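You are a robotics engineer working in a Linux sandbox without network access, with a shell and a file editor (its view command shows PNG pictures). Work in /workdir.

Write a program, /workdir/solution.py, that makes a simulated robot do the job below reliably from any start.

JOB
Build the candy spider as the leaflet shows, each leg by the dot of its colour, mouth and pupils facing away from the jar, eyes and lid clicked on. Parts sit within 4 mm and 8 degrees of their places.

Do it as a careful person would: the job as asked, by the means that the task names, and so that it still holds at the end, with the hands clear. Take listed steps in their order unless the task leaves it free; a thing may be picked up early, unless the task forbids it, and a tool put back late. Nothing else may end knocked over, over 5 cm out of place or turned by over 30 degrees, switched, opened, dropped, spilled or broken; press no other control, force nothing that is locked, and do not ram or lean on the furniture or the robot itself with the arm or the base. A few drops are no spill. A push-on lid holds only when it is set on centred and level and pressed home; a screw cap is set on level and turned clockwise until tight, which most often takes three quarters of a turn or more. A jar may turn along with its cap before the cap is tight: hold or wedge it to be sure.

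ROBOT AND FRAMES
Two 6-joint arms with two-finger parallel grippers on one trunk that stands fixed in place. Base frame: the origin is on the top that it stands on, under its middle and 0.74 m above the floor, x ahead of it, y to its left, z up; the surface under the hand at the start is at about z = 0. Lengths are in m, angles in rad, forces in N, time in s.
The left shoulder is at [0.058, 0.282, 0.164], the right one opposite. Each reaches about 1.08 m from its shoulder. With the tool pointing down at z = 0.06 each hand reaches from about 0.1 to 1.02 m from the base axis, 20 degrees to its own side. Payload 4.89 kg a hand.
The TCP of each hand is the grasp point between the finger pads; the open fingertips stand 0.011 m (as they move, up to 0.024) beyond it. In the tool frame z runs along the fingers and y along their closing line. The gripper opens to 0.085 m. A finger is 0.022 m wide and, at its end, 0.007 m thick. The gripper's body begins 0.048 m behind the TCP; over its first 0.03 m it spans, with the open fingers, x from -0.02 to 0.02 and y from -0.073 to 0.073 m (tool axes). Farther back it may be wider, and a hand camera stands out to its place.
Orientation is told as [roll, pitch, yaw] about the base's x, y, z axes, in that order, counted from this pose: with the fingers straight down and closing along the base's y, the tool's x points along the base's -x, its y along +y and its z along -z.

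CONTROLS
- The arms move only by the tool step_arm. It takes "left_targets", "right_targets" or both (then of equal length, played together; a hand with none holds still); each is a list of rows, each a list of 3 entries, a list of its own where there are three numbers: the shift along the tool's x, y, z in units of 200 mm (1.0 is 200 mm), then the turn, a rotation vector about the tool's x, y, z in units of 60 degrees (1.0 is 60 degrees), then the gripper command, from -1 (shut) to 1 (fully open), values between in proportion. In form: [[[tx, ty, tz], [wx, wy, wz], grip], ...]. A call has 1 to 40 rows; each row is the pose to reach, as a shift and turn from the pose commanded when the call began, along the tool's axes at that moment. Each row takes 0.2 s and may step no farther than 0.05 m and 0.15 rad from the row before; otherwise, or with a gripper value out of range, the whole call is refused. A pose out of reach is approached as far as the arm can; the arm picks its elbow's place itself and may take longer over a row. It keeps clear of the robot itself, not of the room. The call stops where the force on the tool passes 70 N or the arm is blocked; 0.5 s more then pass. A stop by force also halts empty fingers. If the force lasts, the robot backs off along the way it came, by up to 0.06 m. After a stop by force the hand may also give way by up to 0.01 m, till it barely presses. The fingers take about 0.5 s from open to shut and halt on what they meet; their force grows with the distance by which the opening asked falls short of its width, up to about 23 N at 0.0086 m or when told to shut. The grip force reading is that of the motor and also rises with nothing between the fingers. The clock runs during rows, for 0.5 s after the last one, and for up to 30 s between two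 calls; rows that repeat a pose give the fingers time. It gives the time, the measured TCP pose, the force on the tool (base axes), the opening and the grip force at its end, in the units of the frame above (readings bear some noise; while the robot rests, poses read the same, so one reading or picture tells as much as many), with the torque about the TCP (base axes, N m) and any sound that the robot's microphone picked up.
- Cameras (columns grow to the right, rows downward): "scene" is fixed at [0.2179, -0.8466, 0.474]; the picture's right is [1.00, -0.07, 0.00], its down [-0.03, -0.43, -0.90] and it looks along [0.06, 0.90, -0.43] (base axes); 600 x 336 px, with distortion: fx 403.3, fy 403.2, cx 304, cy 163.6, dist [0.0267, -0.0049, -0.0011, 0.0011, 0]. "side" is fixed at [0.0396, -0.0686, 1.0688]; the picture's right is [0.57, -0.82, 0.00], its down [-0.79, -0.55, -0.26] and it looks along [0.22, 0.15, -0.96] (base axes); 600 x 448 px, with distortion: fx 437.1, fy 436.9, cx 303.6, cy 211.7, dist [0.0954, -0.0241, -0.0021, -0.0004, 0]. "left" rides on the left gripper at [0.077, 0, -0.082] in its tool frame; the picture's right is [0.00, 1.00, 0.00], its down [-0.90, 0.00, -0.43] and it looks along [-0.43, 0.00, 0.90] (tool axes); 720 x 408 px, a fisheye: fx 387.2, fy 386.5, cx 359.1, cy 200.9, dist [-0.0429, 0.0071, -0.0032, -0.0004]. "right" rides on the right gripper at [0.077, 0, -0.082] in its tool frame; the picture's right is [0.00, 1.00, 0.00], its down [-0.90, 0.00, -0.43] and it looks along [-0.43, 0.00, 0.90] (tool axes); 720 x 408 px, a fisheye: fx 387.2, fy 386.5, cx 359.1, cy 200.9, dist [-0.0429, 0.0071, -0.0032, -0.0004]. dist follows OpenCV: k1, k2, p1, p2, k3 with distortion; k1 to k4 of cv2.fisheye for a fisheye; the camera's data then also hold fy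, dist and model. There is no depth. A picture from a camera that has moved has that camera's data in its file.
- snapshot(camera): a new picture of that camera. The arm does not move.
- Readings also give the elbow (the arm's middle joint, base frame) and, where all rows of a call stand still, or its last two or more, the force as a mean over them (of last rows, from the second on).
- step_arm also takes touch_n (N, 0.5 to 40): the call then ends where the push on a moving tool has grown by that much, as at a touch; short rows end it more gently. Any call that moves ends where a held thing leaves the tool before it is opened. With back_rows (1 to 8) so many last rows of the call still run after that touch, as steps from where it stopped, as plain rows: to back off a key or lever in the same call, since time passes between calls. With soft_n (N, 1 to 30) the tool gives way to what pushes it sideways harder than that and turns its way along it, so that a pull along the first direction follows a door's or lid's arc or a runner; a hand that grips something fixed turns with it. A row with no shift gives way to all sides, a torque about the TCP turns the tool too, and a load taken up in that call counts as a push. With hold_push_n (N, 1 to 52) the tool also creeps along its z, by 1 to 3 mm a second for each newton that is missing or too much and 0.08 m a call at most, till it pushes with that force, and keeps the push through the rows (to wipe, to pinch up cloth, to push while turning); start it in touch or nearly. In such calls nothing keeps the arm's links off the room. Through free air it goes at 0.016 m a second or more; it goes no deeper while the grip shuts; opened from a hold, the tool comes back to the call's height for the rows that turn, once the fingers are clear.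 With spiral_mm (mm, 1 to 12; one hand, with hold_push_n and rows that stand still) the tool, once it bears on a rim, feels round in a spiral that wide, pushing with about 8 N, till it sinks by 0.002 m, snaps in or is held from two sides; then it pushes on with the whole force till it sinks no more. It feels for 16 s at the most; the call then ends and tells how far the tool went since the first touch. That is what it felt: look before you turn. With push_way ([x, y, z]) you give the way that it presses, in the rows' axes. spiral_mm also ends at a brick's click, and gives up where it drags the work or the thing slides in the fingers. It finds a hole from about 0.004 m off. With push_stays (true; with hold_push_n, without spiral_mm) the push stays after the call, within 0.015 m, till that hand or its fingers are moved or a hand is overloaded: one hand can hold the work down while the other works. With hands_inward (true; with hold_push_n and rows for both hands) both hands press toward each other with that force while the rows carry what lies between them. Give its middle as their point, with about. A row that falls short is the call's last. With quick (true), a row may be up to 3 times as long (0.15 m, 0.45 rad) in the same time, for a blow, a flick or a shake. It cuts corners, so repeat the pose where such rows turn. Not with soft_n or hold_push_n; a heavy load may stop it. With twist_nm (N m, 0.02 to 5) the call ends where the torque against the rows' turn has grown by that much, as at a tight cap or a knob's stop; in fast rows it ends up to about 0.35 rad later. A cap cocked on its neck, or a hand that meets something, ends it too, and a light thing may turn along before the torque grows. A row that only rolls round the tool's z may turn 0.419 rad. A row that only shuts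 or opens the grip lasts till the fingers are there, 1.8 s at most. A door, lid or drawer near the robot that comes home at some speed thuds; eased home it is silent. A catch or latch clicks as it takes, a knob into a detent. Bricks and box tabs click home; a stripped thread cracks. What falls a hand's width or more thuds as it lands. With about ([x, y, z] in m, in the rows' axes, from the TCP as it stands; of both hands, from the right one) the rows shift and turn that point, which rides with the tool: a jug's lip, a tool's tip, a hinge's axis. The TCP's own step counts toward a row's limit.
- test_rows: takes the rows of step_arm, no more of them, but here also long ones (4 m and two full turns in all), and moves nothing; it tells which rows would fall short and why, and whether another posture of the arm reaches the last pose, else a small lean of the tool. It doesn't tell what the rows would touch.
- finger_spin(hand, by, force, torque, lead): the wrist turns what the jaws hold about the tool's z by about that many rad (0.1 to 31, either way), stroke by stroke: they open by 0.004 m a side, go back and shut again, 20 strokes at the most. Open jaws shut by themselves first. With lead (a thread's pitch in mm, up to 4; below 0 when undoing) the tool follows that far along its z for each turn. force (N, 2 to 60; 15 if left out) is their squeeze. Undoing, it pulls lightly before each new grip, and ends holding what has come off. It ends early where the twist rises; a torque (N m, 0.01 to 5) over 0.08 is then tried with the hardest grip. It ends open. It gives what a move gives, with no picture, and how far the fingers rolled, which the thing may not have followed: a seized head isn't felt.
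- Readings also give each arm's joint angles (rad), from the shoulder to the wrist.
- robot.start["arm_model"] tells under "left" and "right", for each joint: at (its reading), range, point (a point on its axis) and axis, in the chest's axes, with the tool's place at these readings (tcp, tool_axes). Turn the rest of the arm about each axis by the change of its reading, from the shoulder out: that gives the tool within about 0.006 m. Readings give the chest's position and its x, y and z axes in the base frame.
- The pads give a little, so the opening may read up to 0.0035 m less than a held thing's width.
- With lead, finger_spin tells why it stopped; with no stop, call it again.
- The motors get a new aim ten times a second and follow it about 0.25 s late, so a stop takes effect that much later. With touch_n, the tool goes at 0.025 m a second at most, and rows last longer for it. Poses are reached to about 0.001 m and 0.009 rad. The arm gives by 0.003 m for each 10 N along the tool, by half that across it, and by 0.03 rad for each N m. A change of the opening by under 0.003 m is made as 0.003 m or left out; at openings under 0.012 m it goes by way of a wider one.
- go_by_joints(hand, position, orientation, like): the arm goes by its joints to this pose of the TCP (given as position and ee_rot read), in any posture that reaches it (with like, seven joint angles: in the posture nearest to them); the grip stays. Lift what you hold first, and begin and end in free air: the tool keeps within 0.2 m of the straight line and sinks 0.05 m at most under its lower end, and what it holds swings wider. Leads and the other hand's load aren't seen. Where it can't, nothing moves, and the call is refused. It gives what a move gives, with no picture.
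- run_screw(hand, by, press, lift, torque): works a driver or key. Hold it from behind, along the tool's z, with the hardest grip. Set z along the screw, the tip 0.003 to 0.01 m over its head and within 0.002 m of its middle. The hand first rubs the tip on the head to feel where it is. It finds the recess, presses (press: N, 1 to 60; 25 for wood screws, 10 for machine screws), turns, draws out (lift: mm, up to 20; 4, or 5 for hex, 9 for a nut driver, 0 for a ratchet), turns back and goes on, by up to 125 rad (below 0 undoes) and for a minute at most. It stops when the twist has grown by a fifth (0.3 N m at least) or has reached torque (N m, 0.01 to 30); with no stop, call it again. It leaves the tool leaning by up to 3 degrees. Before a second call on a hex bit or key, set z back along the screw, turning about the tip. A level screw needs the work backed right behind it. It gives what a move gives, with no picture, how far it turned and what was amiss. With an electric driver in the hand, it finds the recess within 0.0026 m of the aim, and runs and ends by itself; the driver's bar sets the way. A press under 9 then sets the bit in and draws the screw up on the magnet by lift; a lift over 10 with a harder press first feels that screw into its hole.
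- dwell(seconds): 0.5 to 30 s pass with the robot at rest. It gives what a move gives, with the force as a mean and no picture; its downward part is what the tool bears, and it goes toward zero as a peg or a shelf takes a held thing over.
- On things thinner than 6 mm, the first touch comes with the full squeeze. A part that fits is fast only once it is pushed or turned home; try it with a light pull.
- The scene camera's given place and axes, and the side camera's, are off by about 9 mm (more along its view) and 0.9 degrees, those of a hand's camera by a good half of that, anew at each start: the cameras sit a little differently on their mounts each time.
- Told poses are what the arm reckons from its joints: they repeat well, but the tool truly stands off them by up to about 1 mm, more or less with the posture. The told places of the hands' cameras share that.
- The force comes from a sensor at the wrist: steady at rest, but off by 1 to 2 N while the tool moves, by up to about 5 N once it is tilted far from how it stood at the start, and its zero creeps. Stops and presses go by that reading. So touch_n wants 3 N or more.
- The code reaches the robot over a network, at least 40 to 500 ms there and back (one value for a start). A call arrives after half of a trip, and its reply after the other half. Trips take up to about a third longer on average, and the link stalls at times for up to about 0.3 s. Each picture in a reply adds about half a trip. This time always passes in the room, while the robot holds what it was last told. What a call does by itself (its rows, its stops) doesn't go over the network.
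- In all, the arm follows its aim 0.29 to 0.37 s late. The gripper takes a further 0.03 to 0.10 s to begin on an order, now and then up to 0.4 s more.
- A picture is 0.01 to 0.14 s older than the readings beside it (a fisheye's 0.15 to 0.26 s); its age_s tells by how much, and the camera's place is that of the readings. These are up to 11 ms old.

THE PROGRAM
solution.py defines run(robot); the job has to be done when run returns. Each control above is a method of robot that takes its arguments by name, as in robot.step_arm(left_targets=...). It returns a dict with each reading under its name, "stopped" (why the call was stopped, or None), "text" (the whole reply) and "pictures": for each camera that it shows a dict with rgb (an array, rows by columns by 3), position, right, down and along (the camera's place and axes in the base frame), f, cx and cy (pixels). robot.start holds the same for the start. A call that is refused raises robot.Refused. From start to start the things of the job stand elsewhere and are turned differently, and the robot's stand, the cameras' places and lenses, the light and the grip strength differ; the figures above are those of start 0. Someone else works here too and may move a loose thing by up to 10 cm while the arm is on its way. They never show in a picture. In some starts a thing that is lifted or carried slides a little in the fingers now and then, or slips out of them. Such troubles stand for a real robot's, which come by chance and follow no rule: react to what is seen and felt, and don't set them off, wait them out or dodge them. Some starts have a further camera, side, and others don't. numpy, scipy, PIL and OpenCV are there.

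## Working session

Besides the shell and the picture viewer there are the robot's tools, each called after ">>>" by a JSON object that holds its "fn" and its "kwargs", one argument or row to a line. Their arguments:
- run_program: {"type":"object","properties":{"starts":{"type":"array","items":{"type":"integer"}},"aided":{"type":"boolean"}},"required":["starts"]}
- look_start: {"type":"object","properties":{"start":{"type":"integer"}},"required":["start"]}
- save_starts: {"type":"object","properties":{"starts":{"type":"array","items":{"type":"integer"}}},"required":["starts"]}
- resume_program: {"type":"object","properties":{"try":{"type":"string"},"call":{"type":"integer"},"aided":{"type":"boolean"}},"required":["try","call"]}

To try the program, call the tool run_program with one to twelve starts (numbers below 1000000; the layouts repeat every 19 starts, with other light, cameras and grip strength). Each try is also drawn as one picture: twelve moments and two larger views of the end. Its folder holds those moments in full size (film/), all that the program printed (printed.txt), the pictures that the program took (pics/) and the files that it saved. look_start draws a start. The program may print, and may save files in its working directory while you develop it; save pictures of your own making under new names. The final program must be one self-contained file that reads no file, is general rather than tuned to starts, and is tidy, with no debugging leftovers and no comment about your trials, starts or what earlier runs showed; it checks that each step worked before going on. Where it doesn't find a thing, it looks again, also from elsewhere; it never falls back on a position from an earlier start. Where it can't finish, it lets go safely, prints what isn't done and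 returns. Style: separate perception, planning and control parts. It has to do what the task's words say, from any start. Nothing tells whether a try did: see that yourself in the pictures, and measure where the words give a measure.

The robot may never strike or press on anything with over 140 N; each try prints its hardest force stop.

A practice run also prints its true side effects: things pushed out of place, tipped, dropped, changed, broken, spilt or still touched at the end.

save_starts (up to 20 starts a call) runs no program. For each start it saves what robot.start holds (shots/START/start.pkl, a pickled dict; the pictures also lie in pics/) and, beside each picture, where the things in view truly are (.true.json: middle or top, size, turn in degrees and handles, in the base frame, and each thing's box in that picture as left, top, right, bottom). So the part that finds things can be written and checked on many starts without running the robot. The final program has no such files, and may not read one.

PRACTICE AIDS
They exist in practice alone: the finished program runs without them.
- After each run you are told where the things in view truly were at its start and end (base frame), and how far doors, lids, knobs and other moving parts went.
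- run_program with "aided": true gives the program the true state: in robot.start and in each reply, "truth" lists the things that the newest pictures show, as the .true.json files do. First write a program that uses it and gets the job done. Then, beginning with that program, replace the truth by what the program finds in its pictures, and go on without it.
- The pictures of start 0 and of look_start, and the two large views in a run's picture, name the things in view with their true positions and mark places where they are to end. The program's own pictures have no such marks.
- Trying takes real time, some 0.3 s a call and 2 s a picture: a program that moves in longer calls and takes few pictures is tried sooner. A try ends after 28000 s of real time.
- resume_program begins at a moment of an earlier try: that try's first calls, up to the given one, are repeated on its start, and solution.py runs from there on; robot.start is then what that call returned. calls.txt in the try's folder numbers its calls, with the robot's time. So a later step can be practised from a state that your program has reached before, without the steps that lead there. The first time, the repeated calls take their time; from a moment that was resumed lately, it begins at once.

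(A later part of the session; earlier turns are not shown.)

```bash
cd /workdir && cat src/3_perception.py
```

```text
# ----------------------------------------------------------------------------------------------
# Perception
# ----------------------------------------------------------------------------------------------

NOMINAL_MOUNT = pose(rot([-0.3485, -0.3488, 1.5432]), [0.0769, 0.0, -0.0814])
UPRIGHT_BONUS = 0.04
PICTURE_SLACK = 1.0, 1.0, 0.4
DOUBT = 0.6
ROBOT_FEET = [(0.0, 0.0), (0.06, 0.42), (0.06, -0.42)]


@dataclass(eq=False)
class Thing:
    """A part: its pose, the part that it is seated on, and whether the pose is good enough to grasp by.

    balks counts the times that no way was found to take it.
    """
    kind: Kind
    pose: np.ndarray
    base: 'Thing' = None
    sure: bool = False
    balks: int = 0

    @property
    def middle(self):
        return apply(self.pose, self.kind.model.middle)

    @property
    def lowest(self):
        return apply(self.pose, self.kind.model.outline)[:, 2].min()


class Scene:
    """What is known to be where."""

    def __init__(self):
        self.things = []
        self.board = None

    def move(self, thing, frame):
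        """Give a part a new pose; what is seated on it goes along."""
        for other in self.things:
            if other.base is thing:
                self.move(other, frame @ inv(thing.pose) @ other.pose)
        thing.pose = frame

    def forget(self, thing):
        for other in [other for other in self.things if other.base is thing]:
            self.forget(other)
        self.things.remove(thing)

    def solids(self, skip=()):
        """(model, pose) of every part and fixture."""
        found = [(thing.kind.model, thing.pose) for thing in self.things if thing not in skip]
        if self.board is not None:
            found += [(model, self.board) for model in STANDS + [LEAFLET]]
        return found

    @property
    def wall(self):
        """The x at which the table ends, at the wall behind the leaflet."""
        return 0.39 + (0.3 if self.board is None else self.board[0, 3])

    def floor(self, points, margin=0.0):
        """Height of the board or the table under points."""
        if self.board is None:
            return np.full(np.shape(points)[:-1], BOARD_TOP)
        local = apply(inv(self.board), points)
        return BOARD_TOP * ((abs(local[..., 0] - 0.02) < 0.16 + margin) & (abs(local[..., 1]) < 0.43 + margin))

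    def floors(self, place):
        """The heights on which a part near place might rest."""
        return sorted({float(self.floor(place, margin)) for margin in (-0.015, 0.015)})


class Camera:
    """A hand's fisheye camera: its place on the tool and its colour balance."""

    def __init__(self):
        self.mount = NOMINAL_MOUNT.copy()
        self.balance = None


class View:
    """One picture of a hand camera, with the grippers as they stood in it."""

    def __init__(self, picture, camera, tool, grippers):
        self.rgb, self.camera, self.tool, self.grippers = picture['rgb'], camera, tool, grippers
        self.focal = np.array([picture['f'], picture['fy']])
        self.centre = np.array([picture['cx'], picture['cy']])
        self.bend = np.r_[np.asarray(picture['dist'])[::-1], 1.0]
        self.size = np.array(self.rgb.shape[1::-1])
        self.maps = {}

    @property
    def pose(self):
        return self.tool @ self.camera.mount

    def project(self, points, frame=None):
        """Pixels of points in the base frame, seen from this view's pose or from frame."""
        local = apply(inv(self.pose if frame is None else frame), points)
        off_axis = norm(local[..., :2]) + 1e-12
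        angle = np.arctan2(off_axis, local[..., 2])
        scale = angle * np.polyval(self.bend, np.minimum(angle, 1.3) ** 2) / off_axis
        return local[..., :2] * scale[..., None] * self.focal + self.centre

    def rays(self, pixels):
        flat = (pixels - self.centre) / self.focal
        bent = angle = norm(flat) + 1e-12
        for _ in range(6):
            angle = bent / np.polyval(self.bend, angle ** 2)
        local = np.concatenate([flat * (np.sin(angle) / bent)[..., None], np.cos(angle)[..., None]], -1)
        return local @ self.pose[:3, :3].T

    def shows(self, pixels, border=2):
        return ((pixels > border) & (pixels < self.size - 1 - border)).all(-1)

    def image(self):
        """The picture, smoothed and scaled so that the lit board is about 1 in each channel."""
        image = cv2.GaussianBlur(self.rgb.astype(np.float32), (0, 0), 0.7) / self.camera.balance
        return image / np.percentile(image[:300:4, ::4].mean(2), 75).astype(np.float32)

    def likeness(self, colour):
        """For each pixel, from 0 to 1, how well it passes for the colour."""
        if colour not in self.maps:
            self.maps[colour] = self.classify(colour).astype(np.float32)
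        return self.maps[colour]

    def classify(self, colour):
        red, green, blue = np.log(self.image + 0.06).transpose(2, 0, 1)
        warm, cold, light = red - green, blue - green, self.image.max(2)
        if colour == PURPLE:
            return ramp(cold, 0.22, 0.42) * ramp(warm, 0.0, 0.1)
        if colour == ORANGE:
            return ramp(warm + 0.5 * cold, 0.15, 0.27) * ramp(cold, 0.04, -0.06) * ramp(light, 0.2, 0.35)
        if colour == RED:
            return ramp(warm, 0.45, 0.7) * ramp(cold, 0.3, 0.15) * ramp(cold, -0.25, -0.1)
        if colour == DARK:
            grey = ramp(np.hypot(warm, cold - 0.1), 0.36, 0.22)
            return ramp(self.image[..., 0] - np.clip(cold, 0, 0.25), 0.56, 0.34) * grey
        if colour == GREEN:
            return ramp(-warm, 0.04, 0.12) * ramp(-cold, 0.0, 0.08) * ramp(light, 0.25, 0.4)
        if colour == CANDY:
            return self.gaudiness(warm, cold)
        if colour in (GLASS, WHITE):
            return np.full_like(light, 0.5)
        if colour == GLINT:
            return closed(self.likeness(DARK), 15) - self.likeness(DARK)
        if colour == WEB:
            return ramp(cv2.GaussianBlur(self.likeness(GLINT), (0, 0), 3), 0.05, 0.25)
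        return ramp(light / (closed(light, 33) + 0.01), 0.85, 0.6)

    def prominence(self, colour):
        """A map in which parts of the colour stand out from the table and the board."""
        if colour == WHITE:
            red, green, blue = self.image.transpose(2, 0, 1) + 0.01
            return 2 * blue * ramp(green / red, 0.75, 0.9) * ramp(green / blue, 0.6, 0.75)
        if colour == GREEN:
            return np.minimum(6 * cv2.GaussianBlur(self.likeness(GREEN), (0, 0), 5), 1)
        return closed(self.likeness(colour), 7)

    def gaudiness(self, warm, cold):
        """Where the hues round a pixel spread in every direction, as they do among the sweets."""
        size = 0.005 * self.focal[0] / max(self.pose[2, 3] - 0.04, 0.15)

        def mean(values):
            return cv2.GaussianBlur(values, (0, 0), size)

        warm, cold = warm * (self.image.max(2) > 0.3), cold * (self.image.max(2) > 0.3)
        a, b = mean(warm * warm) - mean(warm) ** 2, mean(cold * cold) - mean(cold) ** 2
        c = mean(warm * cold) - mean(warm) * mean(cold)
        spread = np.sqrt(np.maximum((a + b) / 2 - np.hypot((a - b) / 2, c), 0))
        return cv2.erode(closed(ramp(spread, 0.02, 0.045), 3 * size), disc(1.5 * size))

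    def reaches(self, rays, distances, solids):
        """Whether each ray gets as far as its distance without meeting a gripper or one of the solids."""
        origin, free = self.pose[:3, 3], np.ones(len(rays), bool)
        for model, frame in self.grippers + list(solids):
            near = free & (norm(np.cross(rays, apply(frame, model.middle) - origin)) < model.radius)
            if near.any():
                free[near] = model.depths(apply(inv(frame), origin), rays[near] @ frame[:3, :3]).min(1) > distances[near]
        return free

    def uncovered(self, solids):
        """1 for the pixels that show neither a gripper nor any of the solids, else 0."""
        mask = np.ones(self.rgb.shape[:2], np.uint8)
        for model, frame in self.grippers + list(solids):
            for corners in model.corners:
                points = apply(frame, corners)
                if len(points) <= 8:
                    points = np.vstack([points, ((points[:, None] + points) / 2).reshape(-1, 3)])
                points = points[unit(points - self.pose[:3, 3]) @ self.pose[:3, 2] > 0.25]
                if len(points) > 2:
                    cv2.fillConvexPoly(mask, cv2.convexHull(self.project(points).round().astype(np.int32)), 0)
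        return cv2.erode(mask, np.ones((5, 5), np.uint8), borderValue=0).astype(np.float32)


def disc(size):
    return cv2.getStructuringElement(cv2.MORPH_ELLIPSE, (int(size) | 1,) * 2)


def closed(image, size):
    """The image with its dark specks and lines, up to size, filled in."""
    return cv2.morphologyEx(image, cv2.MORPH_CLOSE, disc(size))


def sample(image, pixels):
    """Values of an image at an array of pixels (rows by columns by 2)."""
    return cv2.remap(image, pixels.astype(np.float32), None, cv2.INTER_LINEAR, borderMode=cv2.BORDER_REPLICATE)


def table_grid(x, y, z, step):
    """Points of a level rectangle, rows along x and columns along y."""
    return np.stack(np.meshgrid(np.arange(*x, step), np.arange(*y, step), [z], indexing='ij'), -1)[:, :, 0]


def balance_colours(views):
    """Take the board, which fills the middle of the table, as each camera's grey."""
    grid = table_grid((0.22, 0.48), (-0.3, 0.3), BOARD_TOP, 0.01)
    for camera in {view.camera for view in views}:
        seen = [(view.rgb, view.project(grid)) for view in views if view.camera is camera]
        colours = np.vstack([sample(rgb, pixels)[views[0].shows(pixels)] for rgb, pixels in seen]).astype(np.float32)
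        colours = colours[(colours.mean(1) > np.percentile(colours.mean(1), 40)) & (colours.max(1) < 253)]
        camera.balance = np.median(colours / colours.mean(1, keepdims=True), axis=0)


def sightings(cue, views, solids):
    """Places where the pictures show the cue's patch, the clearest first."""
    grid = table_grid((0.0, 0.7), (-0.66, 0.64), cue.height, cue.radius / 4)
    total, weight = np.zeros((2,) + grid.shape[:2])
    for view in views:
        pixels, distance = view.project(grid), norm(grid - view.pose[:3, 3])
        image = cv2.GaussianBlur(view.prominence(cue.colour), (0, 0), 1.5)
        size = (cue.radius * view.focal[0] / distance)[..., None]
        inner, outer = (np.sort([sample(image, pixels + size * scale * heading(azimuth)[:2]) for azimuth in circle(10)], 0)
                        for scale in (0.55, 1.5))
        seen = view.shows(pixels) * (sample(cv2.blur(view.uncovered(solids), (15, 15)), pixels) * 0.35 / distance) ** 4
        total += seen * (inner[3:7].mean(0) - outer[-3])
        weight += seen
    score = cv2.GaussianBlur(total / (weight + 0.15), (0, 0), 1)
    for foot in ROBOT_FEET:
        score[norm(grid[..., :2] - foot) < 0.085] = 0
    peaks = (score == cv2.dilate(score, np.ones((9, 9), np.uint8))) & (score > 0.12)
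    return list(grid[peaks][np.argsort(-score[peaks])])


class ColourScore:
    """Rates many poses of a model at once by how much of it lies on pixels of the right colours."""

    def __init__(self, model, views, solids):
        self.model, self.views = model, views
        self.points, self.colours, shown = model.spots
        shares = {colour: shown[:, self.colours == colour].sum() / shown.sum() for colour in set(self.colours)}
        self.shown = shown / np.sqrt([shares[colour] for colour in self.colours])
        self.shown /= self.shown.sum(1).mean()
        self.masks = [view.uncovered(solids) for view in views]
        self.maps = [{colour: (2 * cv2.GaussianBlur(view.likeness(colour), (0, 0), 1.0) - 1) * mask for colour in shares}
                     for view, mask in zip(views, self.masks)]

    def __call__(self, poses):
        points = self.points @ poses[:, :3, :3].transpose(0, 2, 1) + poses[:, None, :3, 3]
        total = np.zeros(len(poses))
        for view, maps in zip(self.views, self.maps):
            sight = np.einsum('hji,hj->hi', poses[:, :3, :3], view.pose[:3, 3] - points.mean(1))
            weights, pixels = self.shown[(sight @ SIGHTS.T).argmax(1)], view.project(points)
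            for colour, image in maps.items():
                own = self.colours == colour
                total += (weights[:, own] * sample(image, pixels[:, own])).sum(1)
        return total / len(self.views)


class ShadeScore:
    """Rates turns of an eye at middle by how much of its light and dark the pupil, the glint and the hole explain."""

    MARKS = ((unit(np.array([11, 0, 0.5])), 0.61, -1.5), (unit(np.array([11, -1.9, 2.4])), 0.14, 1.3), (-Z, 0.34, -0.6))

    def __init__(self, model, views, solids, middle):
        self.model, self.seen = model, []
        for view in views:
            normals = spread_directions(1500)
            normals = normals[normals @ unit(view.pose[:3, 3] - middle) > 0.35]
            pixels, sight = view.project(middle + 0.011 * normals), middle + 0.012 * normals - view.pose[:3, 3]
            free = view.shows(pixels) & view.reaches(unit(sight), norm(sight), solids)
            if free.sum() > 20:
                self.seen.append((normals[free], sample(np.log(view.image.mean(2) + 0.05), pixels[None, free])[0]))

    def __call__(self, poses):
        gain, total = np.zeros(len(poses)), 1.0
        for normals, shade in self.seen:
            marks = sum(depth * ramp(poses[:, :3, :3] @ way @ normals.T, np.cos(size + 0.05), np.cos(size - 0.05))
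                        for way, size, depth in self.MARKS)
            smooth = np.linalg.qr(np.column_stack([np.ones(len(normals)), normals]))[0]
            shade, marks = shade - shade @ smooth @ smooth.T, marks - marks @ smooth @ smooth.T
            gain += 2 * marks @ shade - (marks ** 2).sum(1)
            total += shade @ shade
        return gain / total


def jostled(poses, middle, shift, turn, random):
    """Each of the poses, moved at random about the model's middle by about shift and turn (per axis)."""
    moved = poses.copy()
    moved[:, :3, :3] = rot(random.normal(size=(len(poses), 3)) * turn) @ poses[:, :3, :3]
    moved[:, :3, 3] += (poses[:, :3, :3] - moved[:, :3, :3]) @ middle + random.normal(size=(len(poses), 3)) * shift
    return moved


def resting_poses(kind, place, floor, spread, count, upright, random):
    """Random poses in which a part might rest on the floor, with its middle near place."""
    downs = [-Z] if upright else kind.lies_on
    axes = np.array([rot(swing(down, -Z)) for down in downs])
    heights = floor - (axes[:, 2] @ kind.model.outline.T).min(1)
    chosen = random.integers(len(axes), size=count)
    poses = np.tile(np.eye(4), (count, 1, 1))
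    poses[:, :3, :3] = rot(random.uniform(0, 2 * np.pi, (count, 1)) * Z) @ axes[chosen]
    poses[:, :3, 3] = place + random.uniform(-spread, spread, (count, 3)) - poses[:, :3, :3] @ kind.model.middle
    poses[:, 2, 3] = heights[chosen]
    return poses


def climb(score, poses, keep, shift, turn):
    """The best few distinct ones of the poses, each moved uphill on the score; the best first."""
    model, random, best = score.model, np.random.default_rng(0), []
    landmarks = model.middle + model.radius * np.array([Z, -Z] if model.round else [Z, -Z, X, -X])
    for candidate in poses[np.argsort(-score(poses))[:300]]:
        if len(best) < keep and all(norm(apply(candidate, landmarks) - apply(other, landmarks)).max() > 0.5 * model.radius
                                    for other in best):
            best.append(candidate)
    best, rows = np.array(best), np.arange(len(best))
    for scale in 0.75 ** np.arange(8):
        tries = jostled(np.repeat(best, 30, axis=0), model.middle, shift * scale, turn * scale, random)
        tries[::30] = best
        values = score(tries).reshape(-1, 30)
        best = tries[rows * 30 + values.argmax(1)]
    return best[np.argsort(-values.max(1))]


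class Outline:
    """The visible outline of a model's pieces in one view, and the picture's edges across it."""

    def __init__(self, view, model, frame, solids, reach):
        self.view = view
        self.points, self.normals, pieces = self.trace(model, frame)
        self.pixels = view.project(apply(frame, self.points))
        keep = view.shows(self.pixels, 4) & self.visible(model, frame, solids, pieces) & (model.colours[pieces] != WEB)
        self.points, self.normals, self.pixels = self.points[keep], self.normals[keep], self.pixels[keep]
        self.colours = model.colours[pieces[keep]]
        self.offsets = np.arange(-4 * int(reach), 4 * int(reach) + 1) / 4
        self.edges = self.find_edges() if keep.any() else np.zeros((0, len(self.offsets)))

    def trace(self, model, frame):
        points, normals, pieces = [], [], []
        for index, corners in enumerate(model.corners):
            pixels = self.view.project(apply(frame, corners))
            ring = cv2.convexHull(pixels.astype(np.float32), returnPoints=False)[:, 0]
            sides = pixels[np.roll(ring, -1)] - pixels[ring]
            lengths = norm(sides) + 1e-9
            ends = np.cumsum(lengths)
            count = int(np.clip(ends[-1] / 2.5, 8, 150))
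            marks = (np.arange(count) + 0.5) / count * ends[-1]
            side = np.searchsorted(ends, marks)
            back = ((ends[side] - marks) / lengths[side])[:, None]
            points.append(corners[ring[side]] * back + corners[np.roll(ring, -1)[side]] * (1 - back))
            normals.append(unit(sides[side][:, ::-1] * (1, -1)))
            pieces += [index] * count
        return np.vstack(points), np.vstack(normals), np.array(pieces)

    def visible(self, model, frame, solids, pieces):
        """Whether each point is in sight and borders on another colour."""
        origin = self.view.pose[:3, 3]
        inner, outer = (self.view.rays(self.pixels + self.normals * step) for step in (-0.7, 1.5))
        own, beside = (model.depths(apply(inv(frame), origin), rays @ frame[:3, :3]) for rays in (inner, outer))
        distance = norm(apply(frame, self.points) - origin)
        keep = (own.argmin(1) == pieces) & (np.isinf(beside.min(1)) | (model.colours[beside.argmin(1)] != model.colours[pieces]))
        for rays in (inner, outer):
            keep[keep] = self.view.reaches(rays[keep], distance[keep], solids)
        return keep

    def find_edges(self):
        """For each point and offset, from 0 to 1, how likely the piece's edge lies there."""
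        steps = np.arange(self.offsets[0] - 3, self.offsets[-1] + 3.1, 0.25)
        lines = self.pixels[:, None] + self.normals[:, None] * steps[:, None]
        shades = np.sqrt(sample(self.view.image, lines))
        contrast = norm(shades[:, 6:] - shades[:, :-6])[:, 8:-8]
        middle = contrast[:, 1:-1]
        edges = (middle > contrast[:, :-2]) * (middle >= contrast[:, 2:]) * middle ** 2 / (middle ** 2 + 0.022 ** 2)
        sweet = np.isin(self.colours, (CANDY, GLASS))
        if sweet.any():
            beyond = cv2.dilate(np.pad(middle[sweet], ((0, 0), (0, 12)))[:, 12:], np.ones((1, 41), np.uint8), anchor=(0, 0))
            edges[sweet] *= np.minimum(1.5 * middle[sweet] ** 2 / (middle[sweet] ** 2 + beyond ** 2 + 1e-9), 1)
        for colour in set(self.colours) - {CANDY, GLASS, WHITE}:
            own = self.colours == colour
            like = sample(self.view.likeness(colour), lines[own])
            strongest = cv2.dilate(middle[own], np.ones((1, 25), np.uint8))
            edges[own] *= np.clip(0.1 + 1.5 * (like[:, 3:-21] - like[:, 21:-3]), 0, 1) * middle[own] / (strongest + 1e-6)
        return edges

    def slopes(self, frame, pivot):
        """How far each point moves across the outline (px) for each of six small moves about pivot."""
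        moves = [pivot @ twist(step) @ inv(pivot) @ frame for step in np.eye(6) * 1e-4]
        return np.column_stack([((self.view.project(apply(moved, self.points)) - self.pixels) * self.normals).sum(1) / 1e-4
                                for moved in moves])

    def match(self, expected, blur):
        """The offset of the edge near each expected offset, and the trust in it."""
        weights = self.edges * np.exp(-0.5 * ((self.offsets - expected[:, None]) / blur) ** 2)
        mass = weights.sum(1) + 1e-9
        return weights @ self.offsets / mass, np.minimum(mass, 1.0)


def best_shift(outlines, slopes, ranges):
    """The shift within ranges (per axis) that lays the outlines on the most edges."""
    axes = [np.linspace(-size, size, 2 * int(min(size / MM, 7)) + 1) * (size >= MM) for size in ranges]
    shifts = np.array(list(itertools.product(*axes)))
    total = np.zeros(len(shifts))
    for outline, slope in zip(outlines, slopes):
        spread = np.minimum(outline.edges @ np.exp(-0.5 * ((outline.offsets[:, None] - outline.offsets) / 1.3) ** 2), 1)
        columns = ((slope[::2, :3] @ shifts.T - outline.offsets[0]) * 4).round().astype(int)
        total += np.take_along_axis(spread[::2], columns.clip(0, len(outline.offsets) - 1), 1).sum(0)
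    return shifts[np.argmax(total * (1 - 0.05 * norm(shifts / np.maximum(ranges, MM)) ** 2))]


@dataclass
class Fit:
    """A fitted pose, and the share of its outline that lies on edges."""
    pose: np.ndarray
    support: float
    merit: float = 0.0


def fit_edges(model, start, views, solids, slack, pivot=None, firm=None):
    """Move a model from start till its outline lies on the pictures' edges.

    slack tells how far start may be off, along and about the axes of pivot (the base's axes at the
    model's middle if left out). With firm, start is off by no more than that unless the edges show
    so clearly. Each picture may be a little shifted, and show the outline a little wide or narrow.
    """
    own = pose(None, apply(start, model.middle)) if pivot is None else pivot
    loose = np.r_[slack, np.tile(PICTURE_SLACK, len(views))]
    frame, slack, moved = start, loose.copy(), np.zeros(len(loose))
    scale = max(view.focal[0] / norm(view.pose[:3, 3] - apply(start, model.middle)) for view in views)
    wide = np.clip(1.3 * scale * slack[:3].max(), 6, 24)
    for stage, (reach, blurs) in enumerate(((wide, (2.5, 2, 2, 1.5, 1.5)), (5, (2, 1.5, 1.5, 1.2, 1)), (4, (1, 1, 1, 0.8, 0.8)))):
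        pivot = shifted(own, own[:3, :3] @ moved[:3])
        outlines = [Outline(view, model, frame, solids, reach) for view in views]
        slopes = [np.hstack([outline.slopes(frame, pivot), np.kron(row, np.insert(outline.normals, 2, 1, axis=1))])
                  for outline, row in zip(outlines, np.eye(len(views)))]
        step, moved[6:] = np.r_[np.zeros(6), moved[6:]], 0
        if stage == 0:
            step[:3] = best_shift(outlines, slopes, slack[:3])
        for blur in blurs:
            offsets, trust = np.hstack([outline.match(slope @ step, blur) for outline, slope in zip(outlines, slopes)])
            weighted = np.vstack(slopes).T * trust * 0.5
            if firm is not None and stage > 0:
                slack[:6] = np.minimum(np.hypot(firm, DOUBT * (moved + step)[:6]), loose[:6])
            step = np.linalg.solve(weighted @ np.vstack(slopes) + np.diag(slack ** -2), weighted @ offsets - moved / slack ** 2)
        frame, moved = pivot @ twist(step) @ inv(pivot) @ frame, moved + step
    return Fit(frame, trust.sum() / (len(trust) + 10))


def level_slack(shift, turn, height=0.5 * MM):
    """The slack of a part that stands upright at a known height."""
    return shift, shift, height, 0.004, 0.004, turn


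def free_slack(shift, turn):
    return shift, shift, shift, turn, turn, turn


def locate(kind, place, spread, views, solids, floors, hint=None):
    """Fit a part with its middle within spread of place: at hint, or resting on one of the floors, upright or not."""
    model, random, slack, fits = kind.model, np.random.default_rng(0), 6 * MM, []
    if kind is EYE:
        globe = fit_edges(GLOBE, pose(None, place), views, solids, (spread, spread, spread, MM, MM, MM))
        place, spread, slack = globe.pose[:3, 3], 0.0, 1.5 * MM
        score = ShadeScore(model, views, solids, place)
        if place[2] > 0.03:
            floors = [place[2] - model.middle[2]]
    else:
        score = ColourScore(model, views, solids)

    def rate(start, slack, bonus=0.0):
        fit = fit_edges(model, start, views, solids, slack)
        fit.merit = fit.support + 0.5 * score(fit.pose[None])[0] + bonus
        if bonus or not kind.stands or tilt_of(fit.pose) > kind.wobble:
            fits.append(fit)
            fits.sort(key=lambda fit: -fit.merit)

    if hint is not None:
        rate(hint, free_slack(3 * MM, 0.02), UPRIGHT_BONUS)
    for floor in floors if kind.stands else ():
        poses = resting_poses(kind, place, floor, spread, 500, True, random)
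        for start in climb(score, poses, 1 if model.round else 2, spread / 4 * (X + Y), 0.2 * Z):
            rate(start, level_slack(slack, 0.15), UPRIGHT_BONUS)
    if kind is not BODY:
        poses = resting_poses(kind, place, floors[0], spread, 3000, False, random)
        if kind is EYE:
            poses[:, :3, 3] = place - poses[:, :3, :3] @ model.middle
        for start in climb(score, poses, 10, spread / 4, 0.2)[:4]:
            rate(start, free_slack(slack, 0.15))
    for _ in range(8):
        if tilt_of(fits[0].pose) > kind.wobble and kind is not EYE:
            rate(jostled(fits[0].pose[None], model.middle, MM, 0.1, random)[0], free_slack(4 * MM, 0.15))
    return fits[0]


def refit(kind, start, views, solids, pivot, firm):
    """Fit a part that should be within firm of start, but may have slid, and turned most easily about the y of pivot."""
    model = kind.model
    slack = np.array(firm) + (3 * MM, 3 * MM, 3 * MM, firm[3], 0.04, firm[5])
    if kind is EYE:
        return fit_edges(model, start, views, solids, free_slack(4 * MM, 0.005), pivot, firm)
    local, random = pose(pivot[:3, :3].T), np.random.default_rng(0)
    guesses = inv(local) @ jostled(np.tile(local @ start, (400, 1, 1)), model.middle, 5 * MM, 3 * slack[3:], random)
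    other = climb(ColourScore(model, views, solids), guesses, 2, 2 * MM, slack[3])[0]
    near = fit_edges(model, start, views, solids, slack, pivot, firm)
    far = fit_edges(model, other, views, solids, slack, pivot)
    return far if far.support > near.support + 0.07 else near


def refit_seated(kind, seat, views, solids):
    return refit(kind, seat, views, solids, seat, free_slack(0.7 * MM, 0.012))


def refit_held(kind, grip, tool, views, solids):
    firm = 0.5 * MM, 0.3 * MM, 0.5 * MM, grip.play, max(grip.play, 0.006), grip.play
    return refit(kind, tool @ inv(grip.tool), views, solids, tool @ pose(None, Z * (fingertip(grip.width) - 0.011)), firm)


def register(views, body, solids):
    """Fit the body in the first view, and shift the other views so that they show it there too."""
    fits = [fit_edges(BODY.model, body, [view], solids, level_slack(4 * MM, 0.04, 0.1 * MM)) for view in views]
    for view, fit in zip(views[1:], fits[1:]):
        if min(fit.support, fits[0].support) > BODY.proof:
            view.tool = fits[0].pose @ inv(fit.pose) @ view.tool
    return fits[0] if fits[0].support > BODY.proof else max(fits, key=lambda fit: fit.support)


def leg_in_stand(stand, views):
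    """The kind of leg that best matches what the pictures show in a stand."""
    guesses = jostled(np.tile(stand, (30, 1, 1)), 0 * Z, (MM, MM, 0), 0.03 * Z, np.random.default_rng(0))
    return max(LEGS.values(), key=lambda kind: ColourScore(kind.model, views, [])(guesses).max())


def dot_colours(body, views):
    """The colour of the dot by each of the body's leg holes."""
    dots = apply(body, [0.0255 * heading(azimuth) for azimuth, _ in LEG_PLACES])
    votes = [sum(sample(view.likeness(colour), view.project(dots)[None])[0] for view in views) for colour in LEGS]
    return [list(LEGS)[index] for index in np.argmax(votes, axis=0)]


def calibrate(camera, views, body):
    """Find the camera's true place on its tool from views of the body's dots; gives the body's pose."""
    matches, random = [], np.random.default_rng(0)
    for view in views:
        score = ColourScore(BODY.model, [view], [])
        guesses = jostled(np.tile(body, (400, 1, 1)), 0 * Z, (0.012, 0.012, 0), 0.03 * Z, random)
        guess = climb(score, guesses, 2, np.array([3, 3, 6]) * MM, 0.02 * Z)[0]
        fit = fit_edges(BODY.model, guess, [view], [], (3 * MM, 3 * MM, 5 * MM, 0.02, 0.02, 0.05))
        outline = Outline(view, BODY.model, fit.pose, [], 3)
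        offsets, trust = outline.match(np.zeros(len(outline.points)), 1.0)
        dots = outline.colours != DARK
        if dots.sum() > 40 and trust[dots].mean() > 0.4:
            found = outline.pixels + outline.normals * offsets[:, None]
            matches.append((view, outline.points[dots], outline.normals[dots], found[dots], np.sqrt(trust[dots])))
    if len(matches) < 5:
        return None

    def placed(values):
        return pose(rot(Z * values[9]), values[6:9])

    def misses(values):
        mount = NOMINAL_MOUNT @ twist(values[:6])
        rows = [((view.project(apply(placed(values), points), view.tool @ mount) - found) * normals).sum(1) * trust
                for view, points, normals, found, trust in matches]
        return np.concatenate(rows + [[(values[8] - BODY_TOP) / (0.3 * MM)]])

    values = np.r_[np.zeros(6), body[:3, 3], np.arctan2(body[1, 0], body[0, 0])]
    for loss in ('linear', 'soft_l1'):
        values = least_squares(misses, values, x_scale=MM, loss=loss, f_scale=0.5).x
    camera.mount = NOMINAL_MOUNT @ twist(values[:6])
    return placed(values)
```

```bash
cd /workdir && cat src/4_planning.py
```

```text
# ----------------------------------------------------------------------------------------------
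# Planning
# ----------------------------------------------------------------------------------------------

SIDES = {'left': 1, 'right': -1}
ROLL_LIMIT = 2.98
SELF_GAP = 0.025
LINK_GAP = 0.012
OPEN = 0.085
RELEASE = 0.008
APPROACH = 0.045
HOVER = 0.004
SET_DOWN = 0.003
STEEPEST = 1.21
MARGINS = 2.5 * MM, 0.5 * MM


def chain(*capsules):
    """Balls (x, y, z, radius) along capsules (one end, other end, radius)."""
    balls = []
    for a, b, radius in capsules:
        shares = np.linspace(0, 1, int(norm(b - a) / 0.03) + 2)[:, None]
        balls.append(np.hstack([a + shares * (b - a), np.full_like(shares, radius)]))
    return np.vstack(balls)


def box_gap(boxes, frame, points):
    """Distance of each point from the nearest of the boxes, which lie in frame."""
    local = apply(inv(frame), points)[:, None]
    outside = np.maximum(boxes[:, 0] - local, local - boxes[:, 1])
    return (norm(np.maximum(outside, 0)) + np.minimum(outside.max(2), 0)).min(1)


def ball_gap(a, b):
    return (norm(a[:, None, :3] - b[:, :3]) - a[:, 3:] - b[:, 3]).min()


POST = chain((np.zeros(3), Z * 1.0, 0.05))


@dataclass(eq=False)
class Slot:
    """A place in the spider: the kind of part, the slot that it sits on, its pose there, and the part in it."""
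    name: str
    kind: Kind
    base: 'Slot' = None
    seat: np.ndarray = None
    thing: Thing = None

    @property
    def pose(self):
        return self.base.thing.pose @ self.seat


def leaflet_steps(body, colours):
    """The spider's slots in the order of the leaflet, given the colours of the dots."""
    base = Slot('body', BODY, thing=body)
    jar = Slot('jar', JAR, base, pose(None, (0.078, 0, -0.016)))
    head = Slot('head', HEAD, base, pose(rot(Z * np.pi), (-0.064, 0, 0)))
    legs = [Slot(f'{kind.name} at {np.degrees(azimuth):.0f} degrees', kind, base, pose(rot(Z * azimuth), 0.038 * heading(azimuth)))
            for colour, kind in LEGS.items() for (azimuth, _), dot in zip(LEG_PLACES, colours) if dot == colour]
    eyes = [Slot(f'{side} eye', EYE, head, pose(None, (0.003, 0.0127 * sign, 0.0444))) for side, sign in SIDES.items()]
    return [jar, Slot('lid', LID, jar, pose(None, (0, 0, 0.0665))), *legs, head, *eyes]


@dataclass(eq=False)
class Move:
    """Which hand takes a part how, with the fingers how far open, and where it puts it."""
    hand: 'Hand'
    grip: Grip
    opening: float
    goal: np.ndarray


class Posture:
    """Where an arm's links lie for a pose of its tool."""

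    def __init__(self, side, tool):
        self.sign, self.pointing = SIDES[side], tool[:3, 2]
        self.shoulder = np.array([0.06, 0.42 * self.sign, 0.164])
        self.wrist = tool[:3, 3] - 0.242 * self.pointing
        out = self.wrist - self.shoulder
        radius = max(np.hypot(out[0], out[1]), 0.134)
        self.ahead = heading(np.arctan2(out[1], out[0]) + self.sign * np.arcsin(0.134 / radius))
        sideways = np.cross(self.pointing, np.cross(Z, self.ahead))
        self.wrist_axis = unit(sideways)
        self.roll = np.arctan2(-tool[:3, 1] @ self.wrist_axis, -tool[:3, 0] @ self.wrist_axis)
        self.knuckle = self.wrist - 0.1 * self.wrist_axis
        self.span = np.array([self.ahead, Z]) @ (self.knuckle - self.shoulder)
        self.reachable = (radius > 0.15 and 0.168 < norm(self.span) < 0.805 and norm(sideways) > 0.35
                          and self.wrist_axis @ self.ahead > 0.2 and abs(self.roll) < ROLL_LIMIT)

    def axes(self, roll):
        """The tool's axes with the last joint at roll."""
        across = np.cross(self.pointing, self.wrist_axis)
        x = np.sin(roll) * across - np.cos(roll) * self.wrist_axis
        return np.column_stack([x, np.cross(self.pointing, x), self.pointing])

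    def balls(self):
        """The arm as balls: its root (foot, shoulder, upper arm), its middle, and its wrist."""
        reach, inward = norm(self.span), self.sign * np.cross(self.ahead, Z)
        rise = np.arctan2(*self.span[::-1]) + np.arccos(np.clip((0.027 + reach ** 2) / (0.85 * reach), -1, 1))
        upper = np.cos(rise) * self.ahead + np.sin(rise) * Z
        top, elbow, joint = self.shoulder, self.shoulder + 0.425 * upper, self.knuckle - 0.127 * inward
        root = chain((top - 0.164 * Z, top + 0.02 * Z, 0.06), (top + 0.038 * inward, top + 0.158 * inward, 0.06),
                     (top + 0.138 * inward, top + 0.138 * inward + 0.4 * upper, 0.05))
        middle = chain((elbow + 0.027 * inward, elbow + 0.147 * inward, 0.055), (elbow + 0.007 * inward, joint, 0.038),
                       (joint - 0.02 * inward, joint + 0.12 * inward, 0.04))
        wrist = chain((self.knuckle, self.wrist, 0.04),
                      (self.wrist - 0.02 * self.pointing, self.wrist + 0.1 * self.pointing, 0.04))
        return root, middle, wrist


class Planner:
    """Chooses poses and paths that the arms can take without touching anything."""

    def __init__(self, scene, hands):
        self.scene, self.hands = scene, hands
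        self.failed = []

    def room(self, hand, tool, opening, skip=(), load=None, partner=None):
        """The least gap round the gripper (and its load) at tool; negative where the arm can't go.

        partner is (tool, opening) of the other hand, where that is to stand elsewhere than now.
        """
        posture, boxes = Posture(hand.side, tool), gripper_boxes(round(opening / MM))
        if not posture.reachable:
            return -1.0
        other_tool, other_opening = partner or (hand.other.tool, hand.other.width)
        root, middle, wrist = posture.balls
        limbs = np.vstack([middle, wrist])
        other = np.vstack(Posture(hand.other.side, other_tool).balls + (POST,))
        robot = np.vstack([root, other])
        corners = apply(tool, gripper_model(round(opening / MM)).outline)
        if (min((box_gap(boxes, tool, robot[:, :3]) - robot[:, 3]).min(), ball_gap(limbs, other), ball_gap(wrist, root))
                < SELF_GAP or (limbs[:, 2] - limbs[:, 3]).min() < 2 * LINK_GAP or abs(limbs[:, 1]).max() > 0.8):
            return -1.0
        gaps = [0.05, (corners[:, 2] - self.scene.floor(corners, 0.005)).min(),
                self.scene.wall - max(corners[:, 0].max(), (limbs[:, 0] + limbs[:, 3]).max())]
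        cargo = None
        if load is not None:
            cargo = apply(tool @ load.hold, load.thing.kind.model.skin[::4])
            gaps += [(cargo[:, 2] - BOARD_TOP).min(), (norm(cargo[:, None] - robot[:, :3]) - robot[:, 3]).min()]
        solids = self.scene.solids(skip) + [(gripper_model(round(other_opening / MM)), other_tool)]
        for model, frame in solids:
            gaps.append(self.gap_to(model, frame, boxes, tool, limbs, cargo))
        return min(gaps)

    @staticmethod
    def gap_to(model, frame, boxes, tool, limbs, cargo):
        """The least gap between one solid and a gripper, its arm and its cargo."""
        middle, least = apply(frame, model.middle), 0.05
        if box_gap(boxes, tool, middle[None])[0] < model.radius + least:
            local = inv(frame) @ tool
            near = model.skin[norm(model.skin - apply(local, -0.06 * Z)) < 0.16]
            least = box_gap(boxes, local, near).min(initial=least)
        near = limbs[norm(limbs[:, :3] - middle) < model.radius + 0.1]
        if len(near):
            distances = model.tree.query(apply(inv(frame), near[:, :3]), distance_upper_bound=0.12)[0]
            least = min(least, (distances - near[:, 3]).min() - LINK_GAP)
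        if cargo is not None and norm(cargo - middle).min() < model.radius + 0.03:
            least = min(least, model.tree.query(apply(inv(frame), cargo), distance_upper_bound=0.03)[0].min())
        return least

    @staticmethod
    def glide(side, start, end):
        """Poses from start to end: the TCP goes straight and the last joint turns evenly."""
        rolls = Posture(side, start).roll, Posture(side, end).roll
        lean = swing(start[:3, 2], end[:3, 2])
        count = int(max(gap(start, end)[0] / 0.025, (abs(rolls[1] - rolls[0]) + norm(lean)) / 0.12)) + 1
        poses = []
        for share in np.arange(1, count + 1) / count:
            tool = pose(rot(lean * share) @ start[:3, :3], start[:3, 3] + share * (end[:3, 3] - start[:3, 3]))
            poses.append(pose(Posture(side, tool).axes(rolls[0] + share * (rolls[1] - rolls[0])), tool[:3, 3]))
        return poses

    def route(self, hand, goal):
        """Poses that lead the hand to goal through free air, or None."""
        skip = [hand.load.thing] if hand.load else []
        opening = hand.width if hand.load else hand.opening

        def room(tool):
            return self.room(hand, tool, opening, skip, hand.load)

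        ends = [(tool, room(tool)) for tool in (hand.tool, goal)]

        cruise = 0.045 + (hand.tool[2, 3] - hand.load.thing.lowest if hand.load else 0.075)

        def clear(tool):
            needed = min([0.015] + [spare - 1.5 * MM + 0.1 * gap(tool, end)[0] for end, spare in ends if spare > -0.5])
            height = min([cruise] + [end[2, 3] - 2 * MM + 0.5 * norm((tool - end)[:2, 3]) for end, _ in ends])
            return tool[2, 3] >= height and (room(tool) >= needed or (ends[0][1] < -0.5 and gap(tool, hand.tool)[0] < 0.03))

        for stops in self.detours(hand, goal):
            if all(map(clear, stops)):
                stops = [hand.tool] + stops + [goal]
                legs = [self.glide(hand.side, a, b) for a, b in zip(stops, stops[1:])]
                poses = sum(legs, [])
                if all(map(clear, poses[::4])) and all(map(clear, poses)):
                    return sum((leg + leg[-1:] for leg in legs), [])[:-1]
        return None

    @staticmethod
    def detours(hand, goal):
        """Lists of stops on the way to goal, the plainest first."""
        start, sign = hand.tool, SIDES[hand.side]
        yield []
        for height in (0.1, 0.13, 0.16, 0.19, 0.23, 0.3, 0.36):
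            raised = [shifted(tool, Z * (height - tool[2, 3])) for tool in (start, goal) if tool[2, 3] < height]
            if raised:
                yield raised
        rolls = [Posture(hand.side, tool).roll for tool in (start, goal)]
        for way in (0.1 * (sign * Y + Z), 0.1 * (2 * sign * Y + Z)):
            yield [shifted(goal, way)]
            yield [shifted(start, way)]
        for lift, x, y, z in itertools.product((0.0, 0.05, 0.1), (0.38, 0.3, 0.48), (0.15, 0.35, 0.0), (0.2, 0.3)):
            hub = pose(DOWN, (x, y * sign, z))
            hubs = [pose(Posture(hand.side, hub).axes(roll), hub[:3, 3]) for roll in rolls]
            yield [shifted(start, lift * Z)] + hubs + [shifted(goal, lift * Z)]

    def view_pose(self, hand, target, direction, distance):
        """A tool pose from which the camera looks at target from direction, or None."""
        place = target + direction * distance
        facing = rot(swing(-Z, -direction)) @ DOWN
        now = Posture(hand.side, hand.tool).roll
        tools = [pose(facing @ rot(Z * roll) @ rot(-0.08 * X), place) @ inv(hand.camera.mount) for roll in circle(12)]
        tools.sort(key=lambda tool: abs(Posture(hand.side, tool).roll - now) + 3 * (1 + tool[2, 2]))
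        partners = [(shifted(hand.other.tool, Z * lift), hand.other.width) for lift in ((0, -0.03, 0.03) if hand.other.load else (0,))]
        for tool in tools:
            if (all(self.room(hand, tool, OPEN, partner=partner) > 0.018 for partner in partners)
                    and self.sight_free(hand, tool, place, target)):
                return tool
        return None

    def exposure(self, hand, thing, place):
        """The share of a part that nothing hides from place."""
        skin = thing.kind.model.skin
        points = apply(thing.pose, skin[::len(skin) // 24])
        rays, free = unit(points - place), np.ones(len(points), bool)
        for model, frame in self.scene.solids([thing]) + [(gripper_model(round(hand.other.width / MM)), hand.other.tool)]:
            if norm(np.cross(rays, apply(frame, model.middle) - place)).min() < model.radius:
                free &= model.depths(apply(inv(frame), place), rays @ frame[:3, :3]).min(1) > norm(points - place)
        return free.mean()

    def viewpoints(self, hand, thing, distance, liking=None):
        """Yield tool poses that show a part well, each from a direction far from those before.

        liking rates the direction of the first; without it, that is near where the camera is now.
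        """
        target, used = thing.middle, []
        directions = [heading(azimuth, tilt) for tilt in (0.45, 0.75, 1.0) for azimuth in circle(12)] + [heading(0, 0.05)]
        left = [(direction, self.exposure(hand, thing, target + direction * distance)) for direction in directions]
        near = unit(apply(hand.tool, hand.camera.mount[:3, 3]) - target)

        def worth(option):
            direction, shown = option
            if used:
                return 2 * shown - max(0.2, *(used @ direction)) + 0.1 * direction @ near
            return 2 * shown + (liking(direction) if liking else direction @ near)

        while left:
            left.sort(key=worth)
            direction = left.pop()[0]
            tools = (self.view_pose(hand, target, direction, distance * scale) for scale in (1.0, 1.25, 1.6))
            tool = next((tool for tool in tools if tool is not None and self.route(hand, tool)), None)
            if tool is not None:
                yield tool
                used.append(direction)

    def observer_poses(self, hand):
        """Poses from which the other hand sees best how the held part might have slid along the pads."""
        own = unit(apply(hand.tool, hand.camera.mount[:3, 3]) - hand.load.thing.middle)
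        return self.viewpoints(hand.other, hand.load.thing, 0.2, lambda way: 1.5 * abs(way @ hand.tool[:3, 1]) - max(0.2, way @ own))

    def overview_poses(self, hand, attempt):
        """Tool poses from which the camera looks down on the hand's half of the table, others at each attempt."""
        level = rot(Z * (0, 1.2, -1.2)[attempt] * SIDES[hand.side]) @ rot(swing(DOWN @ hand.camera.mount[:3, 2], -Z)) @ DOWN
        eye = level @ hand.camera.mount[:3, 3]
        places = (((0.42, 0.42), (0.4, 0.14), (0.14, 0.1), (0.23, 0.42)),
                  ((0.5, 0.52), (0.48, 0.28), (0.32, 0.28), (0.3, 0.0), (0.16, 0.2), (0.3, 0.54)),
                  ((0.38, 0.56), (0.5, 0.36), (0.42, 0.06), (0.18, 0.02), (0.22, 0.28), (0.24, 0.56)))[attempt]
        return [pose(level, (x - eye[0], y * SIDES[hand.side] - eye[1], 0.32 - 0.04 * attempt)) for x, y in places]

    def calibration_poses(self, hand, target):
        """Tool poses that show target at many places in the picture and from many sides."""
        poses = []
        for x, y, distance, yaw, lean in ((0, 0.11, 0.24, 0, -0.15), (0, -0.11, 0.24, 0, -0.15), (0.04, 0, 0.17, 0, -0.15),
                                          (-0.03, 0, 0.27, 0, 0.2), (0.04, 0, 0.2, 1.57, 0.25), (-0.04, 0, 0.2, 1.57, -0.25),
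                                          (0.04, 0, 0.2, -1.57, 0.25), (-0.04, 0, 0.2, -1.57, -0.25)):
            axes = rot(Z * yaw) @ rot(-Y * lean) @ DOWN
            eye = pose(axes) @ NOMINAL_MOUNT
            poses.append(pose(axes, target + (x, y, 0) - eye[:3, 2] * distance - eye[:3, 3]))
        return [tool for tool in poses if self.room(hand, tool, OPEN) > 0.015]

    def sight_free(self, hand, tool, place, target):
        balls = np.vstack([Posture(hand.side, tool).balls[0], *Posture(hand.other.side, hand.other.tool).balls])
        return ball_gap(chain((place, target, 0.015)), balls) > 0

    def parking(self, hand):
        return pose(DOWN, (0.36, 0.47 * SIDES[hand.side], 0.33))

    def hover(self, kind, goal):
        """The pose of a part just clear above goal."""
        return shifted(goal, Z * (kind.stroke + HOVER))

    def can_handle(self, hand, thing, grip, frame, opening, margin, partner=None):
        """Whether the open gripper fits round a part at frame and on its way there, and can lift it clear."""
        tool, parked = frame @ grip.tool, (self.parking(hand.other), OPEN)
        load = Load(thing, grip, inv(grip.tool))
        return (all(self.room(hand, shifted(tool, -back * tool[:3, 2]), width, [thing], None, partner or parked) > margin
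                    for back, width in ((0, opening), (APPROACH, opening), (APPROACH / 2, opening), (0, grip.width)))
                and self.room(hand, self.hover(thing.kind, frame) @ grip.tool, grip.width, [thing], load, parked) > 0)

    def opening_for(self, hand, thing, grip, frame, margin, partner=None):
        """The widest opening with which the hand can take a part at frame, or None."""
        openings = (min(grip.width + spare, OPEN) for spare in (0.024, 0.016, 0.01))
        return next((opening for opening in openings
                     if self.can_handle(hand, thing, grip, frame, opening, margin, partner)), None)

    @staticmethod
    def grips_on(thing):
        """The ways to hold a part. Round the waist of one that lies, they are turned so that some close level."""
        kind, up = thing.kind, thing.pose[2]
        if not kind.stands or tilt_of(thing.pose) < 0.15:
            return kind.grips + kind.side_grips
        turn = pose(rot(Z * np.arctan2(up[1], up[0])))
        return [replace(grip, tool=turn @ grip.tool) for grip in kind.grips]

    def pick_cost(self, hand, thing, grip):
        """How awkward it is to take a part so, counting the times that much the same has failed."""
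        tool = thing.pose @ grip.tool
        lean = np.arccos(np.clip(-tool[2, 2], -1, 1))
        if lean > STEEPEST:
            return np.inf
        failures = sum(hand is other and abs(tool - tried).max() < 0.2 and norm((tool - tried)[:3, 3]) < 0.015
                       for other, tried in self.failed)
        return grip.cost + lean ** 2 - 0.5 * SIDES[hand.side] * thing.middle[1] + failures

    def choose(self, thing, goals, steepest, focus, holder=None):
        """The best Move of a part to one of the goals, with the tool at most steepest from upright there; or None.

        The camera is to be on the side of focus. A holder keeps the part as it has it.
        """
        if holder:
            hands, grips, own = [holder], [Grip(inv(holder.load.hold), holder.width)], np.zeros((1, 1))
        else:
            hands, grips = self.hands, self.grips_on(thing)
            own = np.array([[self.pick_cost(hand, thing, grip) for grip in grips] for hand in hands])
        ends = np.array(goals) @ np.array([grip.tool for grip in grips])[:, None]
        leans = np.arccos(np.clip(-ends[..., 2, 2], -1, 1))
        costs = leans ** 2 + 2 * norm((ends @ NOMINAL_MOUNT[:, 3])[..., :2] - focus[:2])
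        costs = own[..., None] + np.where(leans < steepest, costs, np.inf)
        order = np.argsort(costs, axis=None)[:np.isfinite(costs).sum()]

        @functools.lru_cache(None)
        def opening_for(hand, grip, margin):
            return grip.width if holder else self.opening_for(hand, thing, grip, thing.pose, margin)

        for margin in MARGINS:
            for h, g, index in zip(*np.unravel_index(order, costs.shape)):
                hand, grip, opening = hands[h], grips[g], opening_for(hands[h], grips[g], margin)
                if opening and self.can_handle(hand, thing, grip, goals[index], grip.width + RELEASE, margin):
                    return Move(hand, grip, opening, goals[index])
        return None

    def to_seat(self, thing, slot, holder=None):
        """A Move of a part into its slot, or None."""
        goals = [slot.pose @ pose(rot(Z * turn)) for turn in circle(12 if thing.kind.model.round else 1)]
        return self.choose(thing, goals, 0.3 if thing.kind.clicks else 0.6, slot.base.thing.pose[:3, 3], holder)

    def free_spots(self, thing):
        """A few places on the board with room round them, near a part."""
        others = np.vstack([apply(frame, model.skin[::5]) for model, frame in self.scene.solids([thing])])
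        spots = apply(self.scene.board, table_grid((-0.09, 0.14), (-0.38, 0.39), BOARD_TOP, 0.02).reshape(-1, 3))
        spots = spots[norm(spots[:, None, :2] - ROBOT_FEET).min(1) > 0.28]
        free = cKDTree(others[:, :2]).query(spots[:, :2])[0]
        worth = np.minimum(free, 0.1) - 0.1 * norm(spots - thing.middle) - (free < thing.kind.model.radius + 0.015)
        chosen = []
        for spot in spots[np.argsort(-worth)]:
            if len(chosen) < 5 and all(norm(spot - other) > 0.07 for other in chosen):
                chosen.append(spot)
        return chosen

    def is_open(self, thing, spot, azimuth):
        """Whether a hand can come at a spot aslant from azimuth."""
        tools = [pose(rot(Z * azimuth) @ rot(Y * 0.95) @ rot(Z * roll) @ DOWN, spot + 0.03 * Z) for roll in circle(2)]
        return any(self.room(hand, tool, 0.06, [thing], None, (self.parking(hand.other), OPEN)) > 0
                   for hand in self.hands for tool in tools)

    def to_rest(self, thing, holder=None):
        """A Move that leaves a part on the board: upright, or else on its side or as it is, with its top easy to get at."""
        model, spots = thing.kind.model, self.free_spots(thing)
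        up = -holder.load.hold[2, :3] if holder else thing.pose[2, :3]
        tilt, roll = np.arccos(np.clip(up[2], -1, 1)), np.arctan2(up[1], -up[0])
        for goal_tilt in [0.0] * thing.kind.stands + [np.pi / 2] * int(tilt > 1.85) + [tilt]:
            goals = []
            for spot, azimuth in itertools.product(spots, circle(12)):
                axes = rot(Z * azimuth) @ rot(Y * goal_tilt) @ rot(Z * roll)
                if goal_tilt < 0.5 or self.is_open(thing, spot, azimuth):
                    goals.append(pose(axes, spot - (X + Y) * (axes @ model.middle) + Z * (SET_DOWN - (model.outline @ axes[2]).min())))
            move = self.choose(thing, goals, STEEPEST, thing.middle, holder) if goals else None
            if move:
                return move
        return None

    def handover(self, thing, slot):
        """Two Moves: one hand holds a lying part out aslant, and the other takes it to its slot; or two Nones."""
        lifts = sorted(itertools.product(self.hands, thing.kind.side_grips), key=lambda way: self.pick_cost(way[0], thing, way[1]))
        for margin, (giver, lift) in itertools.product(MARGINS, lifts):
            opening = self.pick_cost(giver, thing, lift) < np.inf and self.opening_for(giver, thing, lift, thing.pose, margin)
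            taking = self.taking(giver, thing, lift, slot) if opening else None
            if taking:
                return Move(giver, lift, opening, taking[0]), taking[1]
        return None, None

    def taking(self, giver, thing, lift, slot):
        """A pose in which the giver can hold a part out, and the other hand's Move from there; or None."""
        taker, sign, focus = giver.other, SIDES[giver.side], slot.base.thing.pose[:3, 3]
        up, side = unit(Z - sign * Y), -np.sign(lift.tool[1, 2]) * unit(Z + sign * Y)
        grips = sorted(thing.kind.grips, key=lambda grip: grip.cost + 5 * norm(
            (slot.pose @ grip.tool @ NOMINAL_MOUNT)[:2, 3] - focus[:2]))
        grips = (grip for grip in grips if self.can_handle(taker, thing, grip, slot.pose, grip.width + RELEASE, MARGINS[-1]))
        for grip, height, y, turn in itertools.product(itertools.islice(grips, 2), (0.1, 0.15, 0.2), (0.1, -0.1, 0), (0, 0.5, -0.5)):
            axes = rot(Z * turn) @ np.column_stack([np.cross(side, up), side, up])
            frame = pose(axes, np.array([focus[0] + 0.03, focus[1] + y, height]) - axes @ thing.kind.model.middle)
            if self.can_handle(giver, thing, lift, frame, lift.width + RELEASE, 0.012):
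                opening = self.opening_for(taker, thing, grip, frame, 4 * MM, (frame @ lift.tool, lift.width + RELEASE))
                if opening:
                    return frame, Move(taker, grip, opening, slot.pose)
        return None
```

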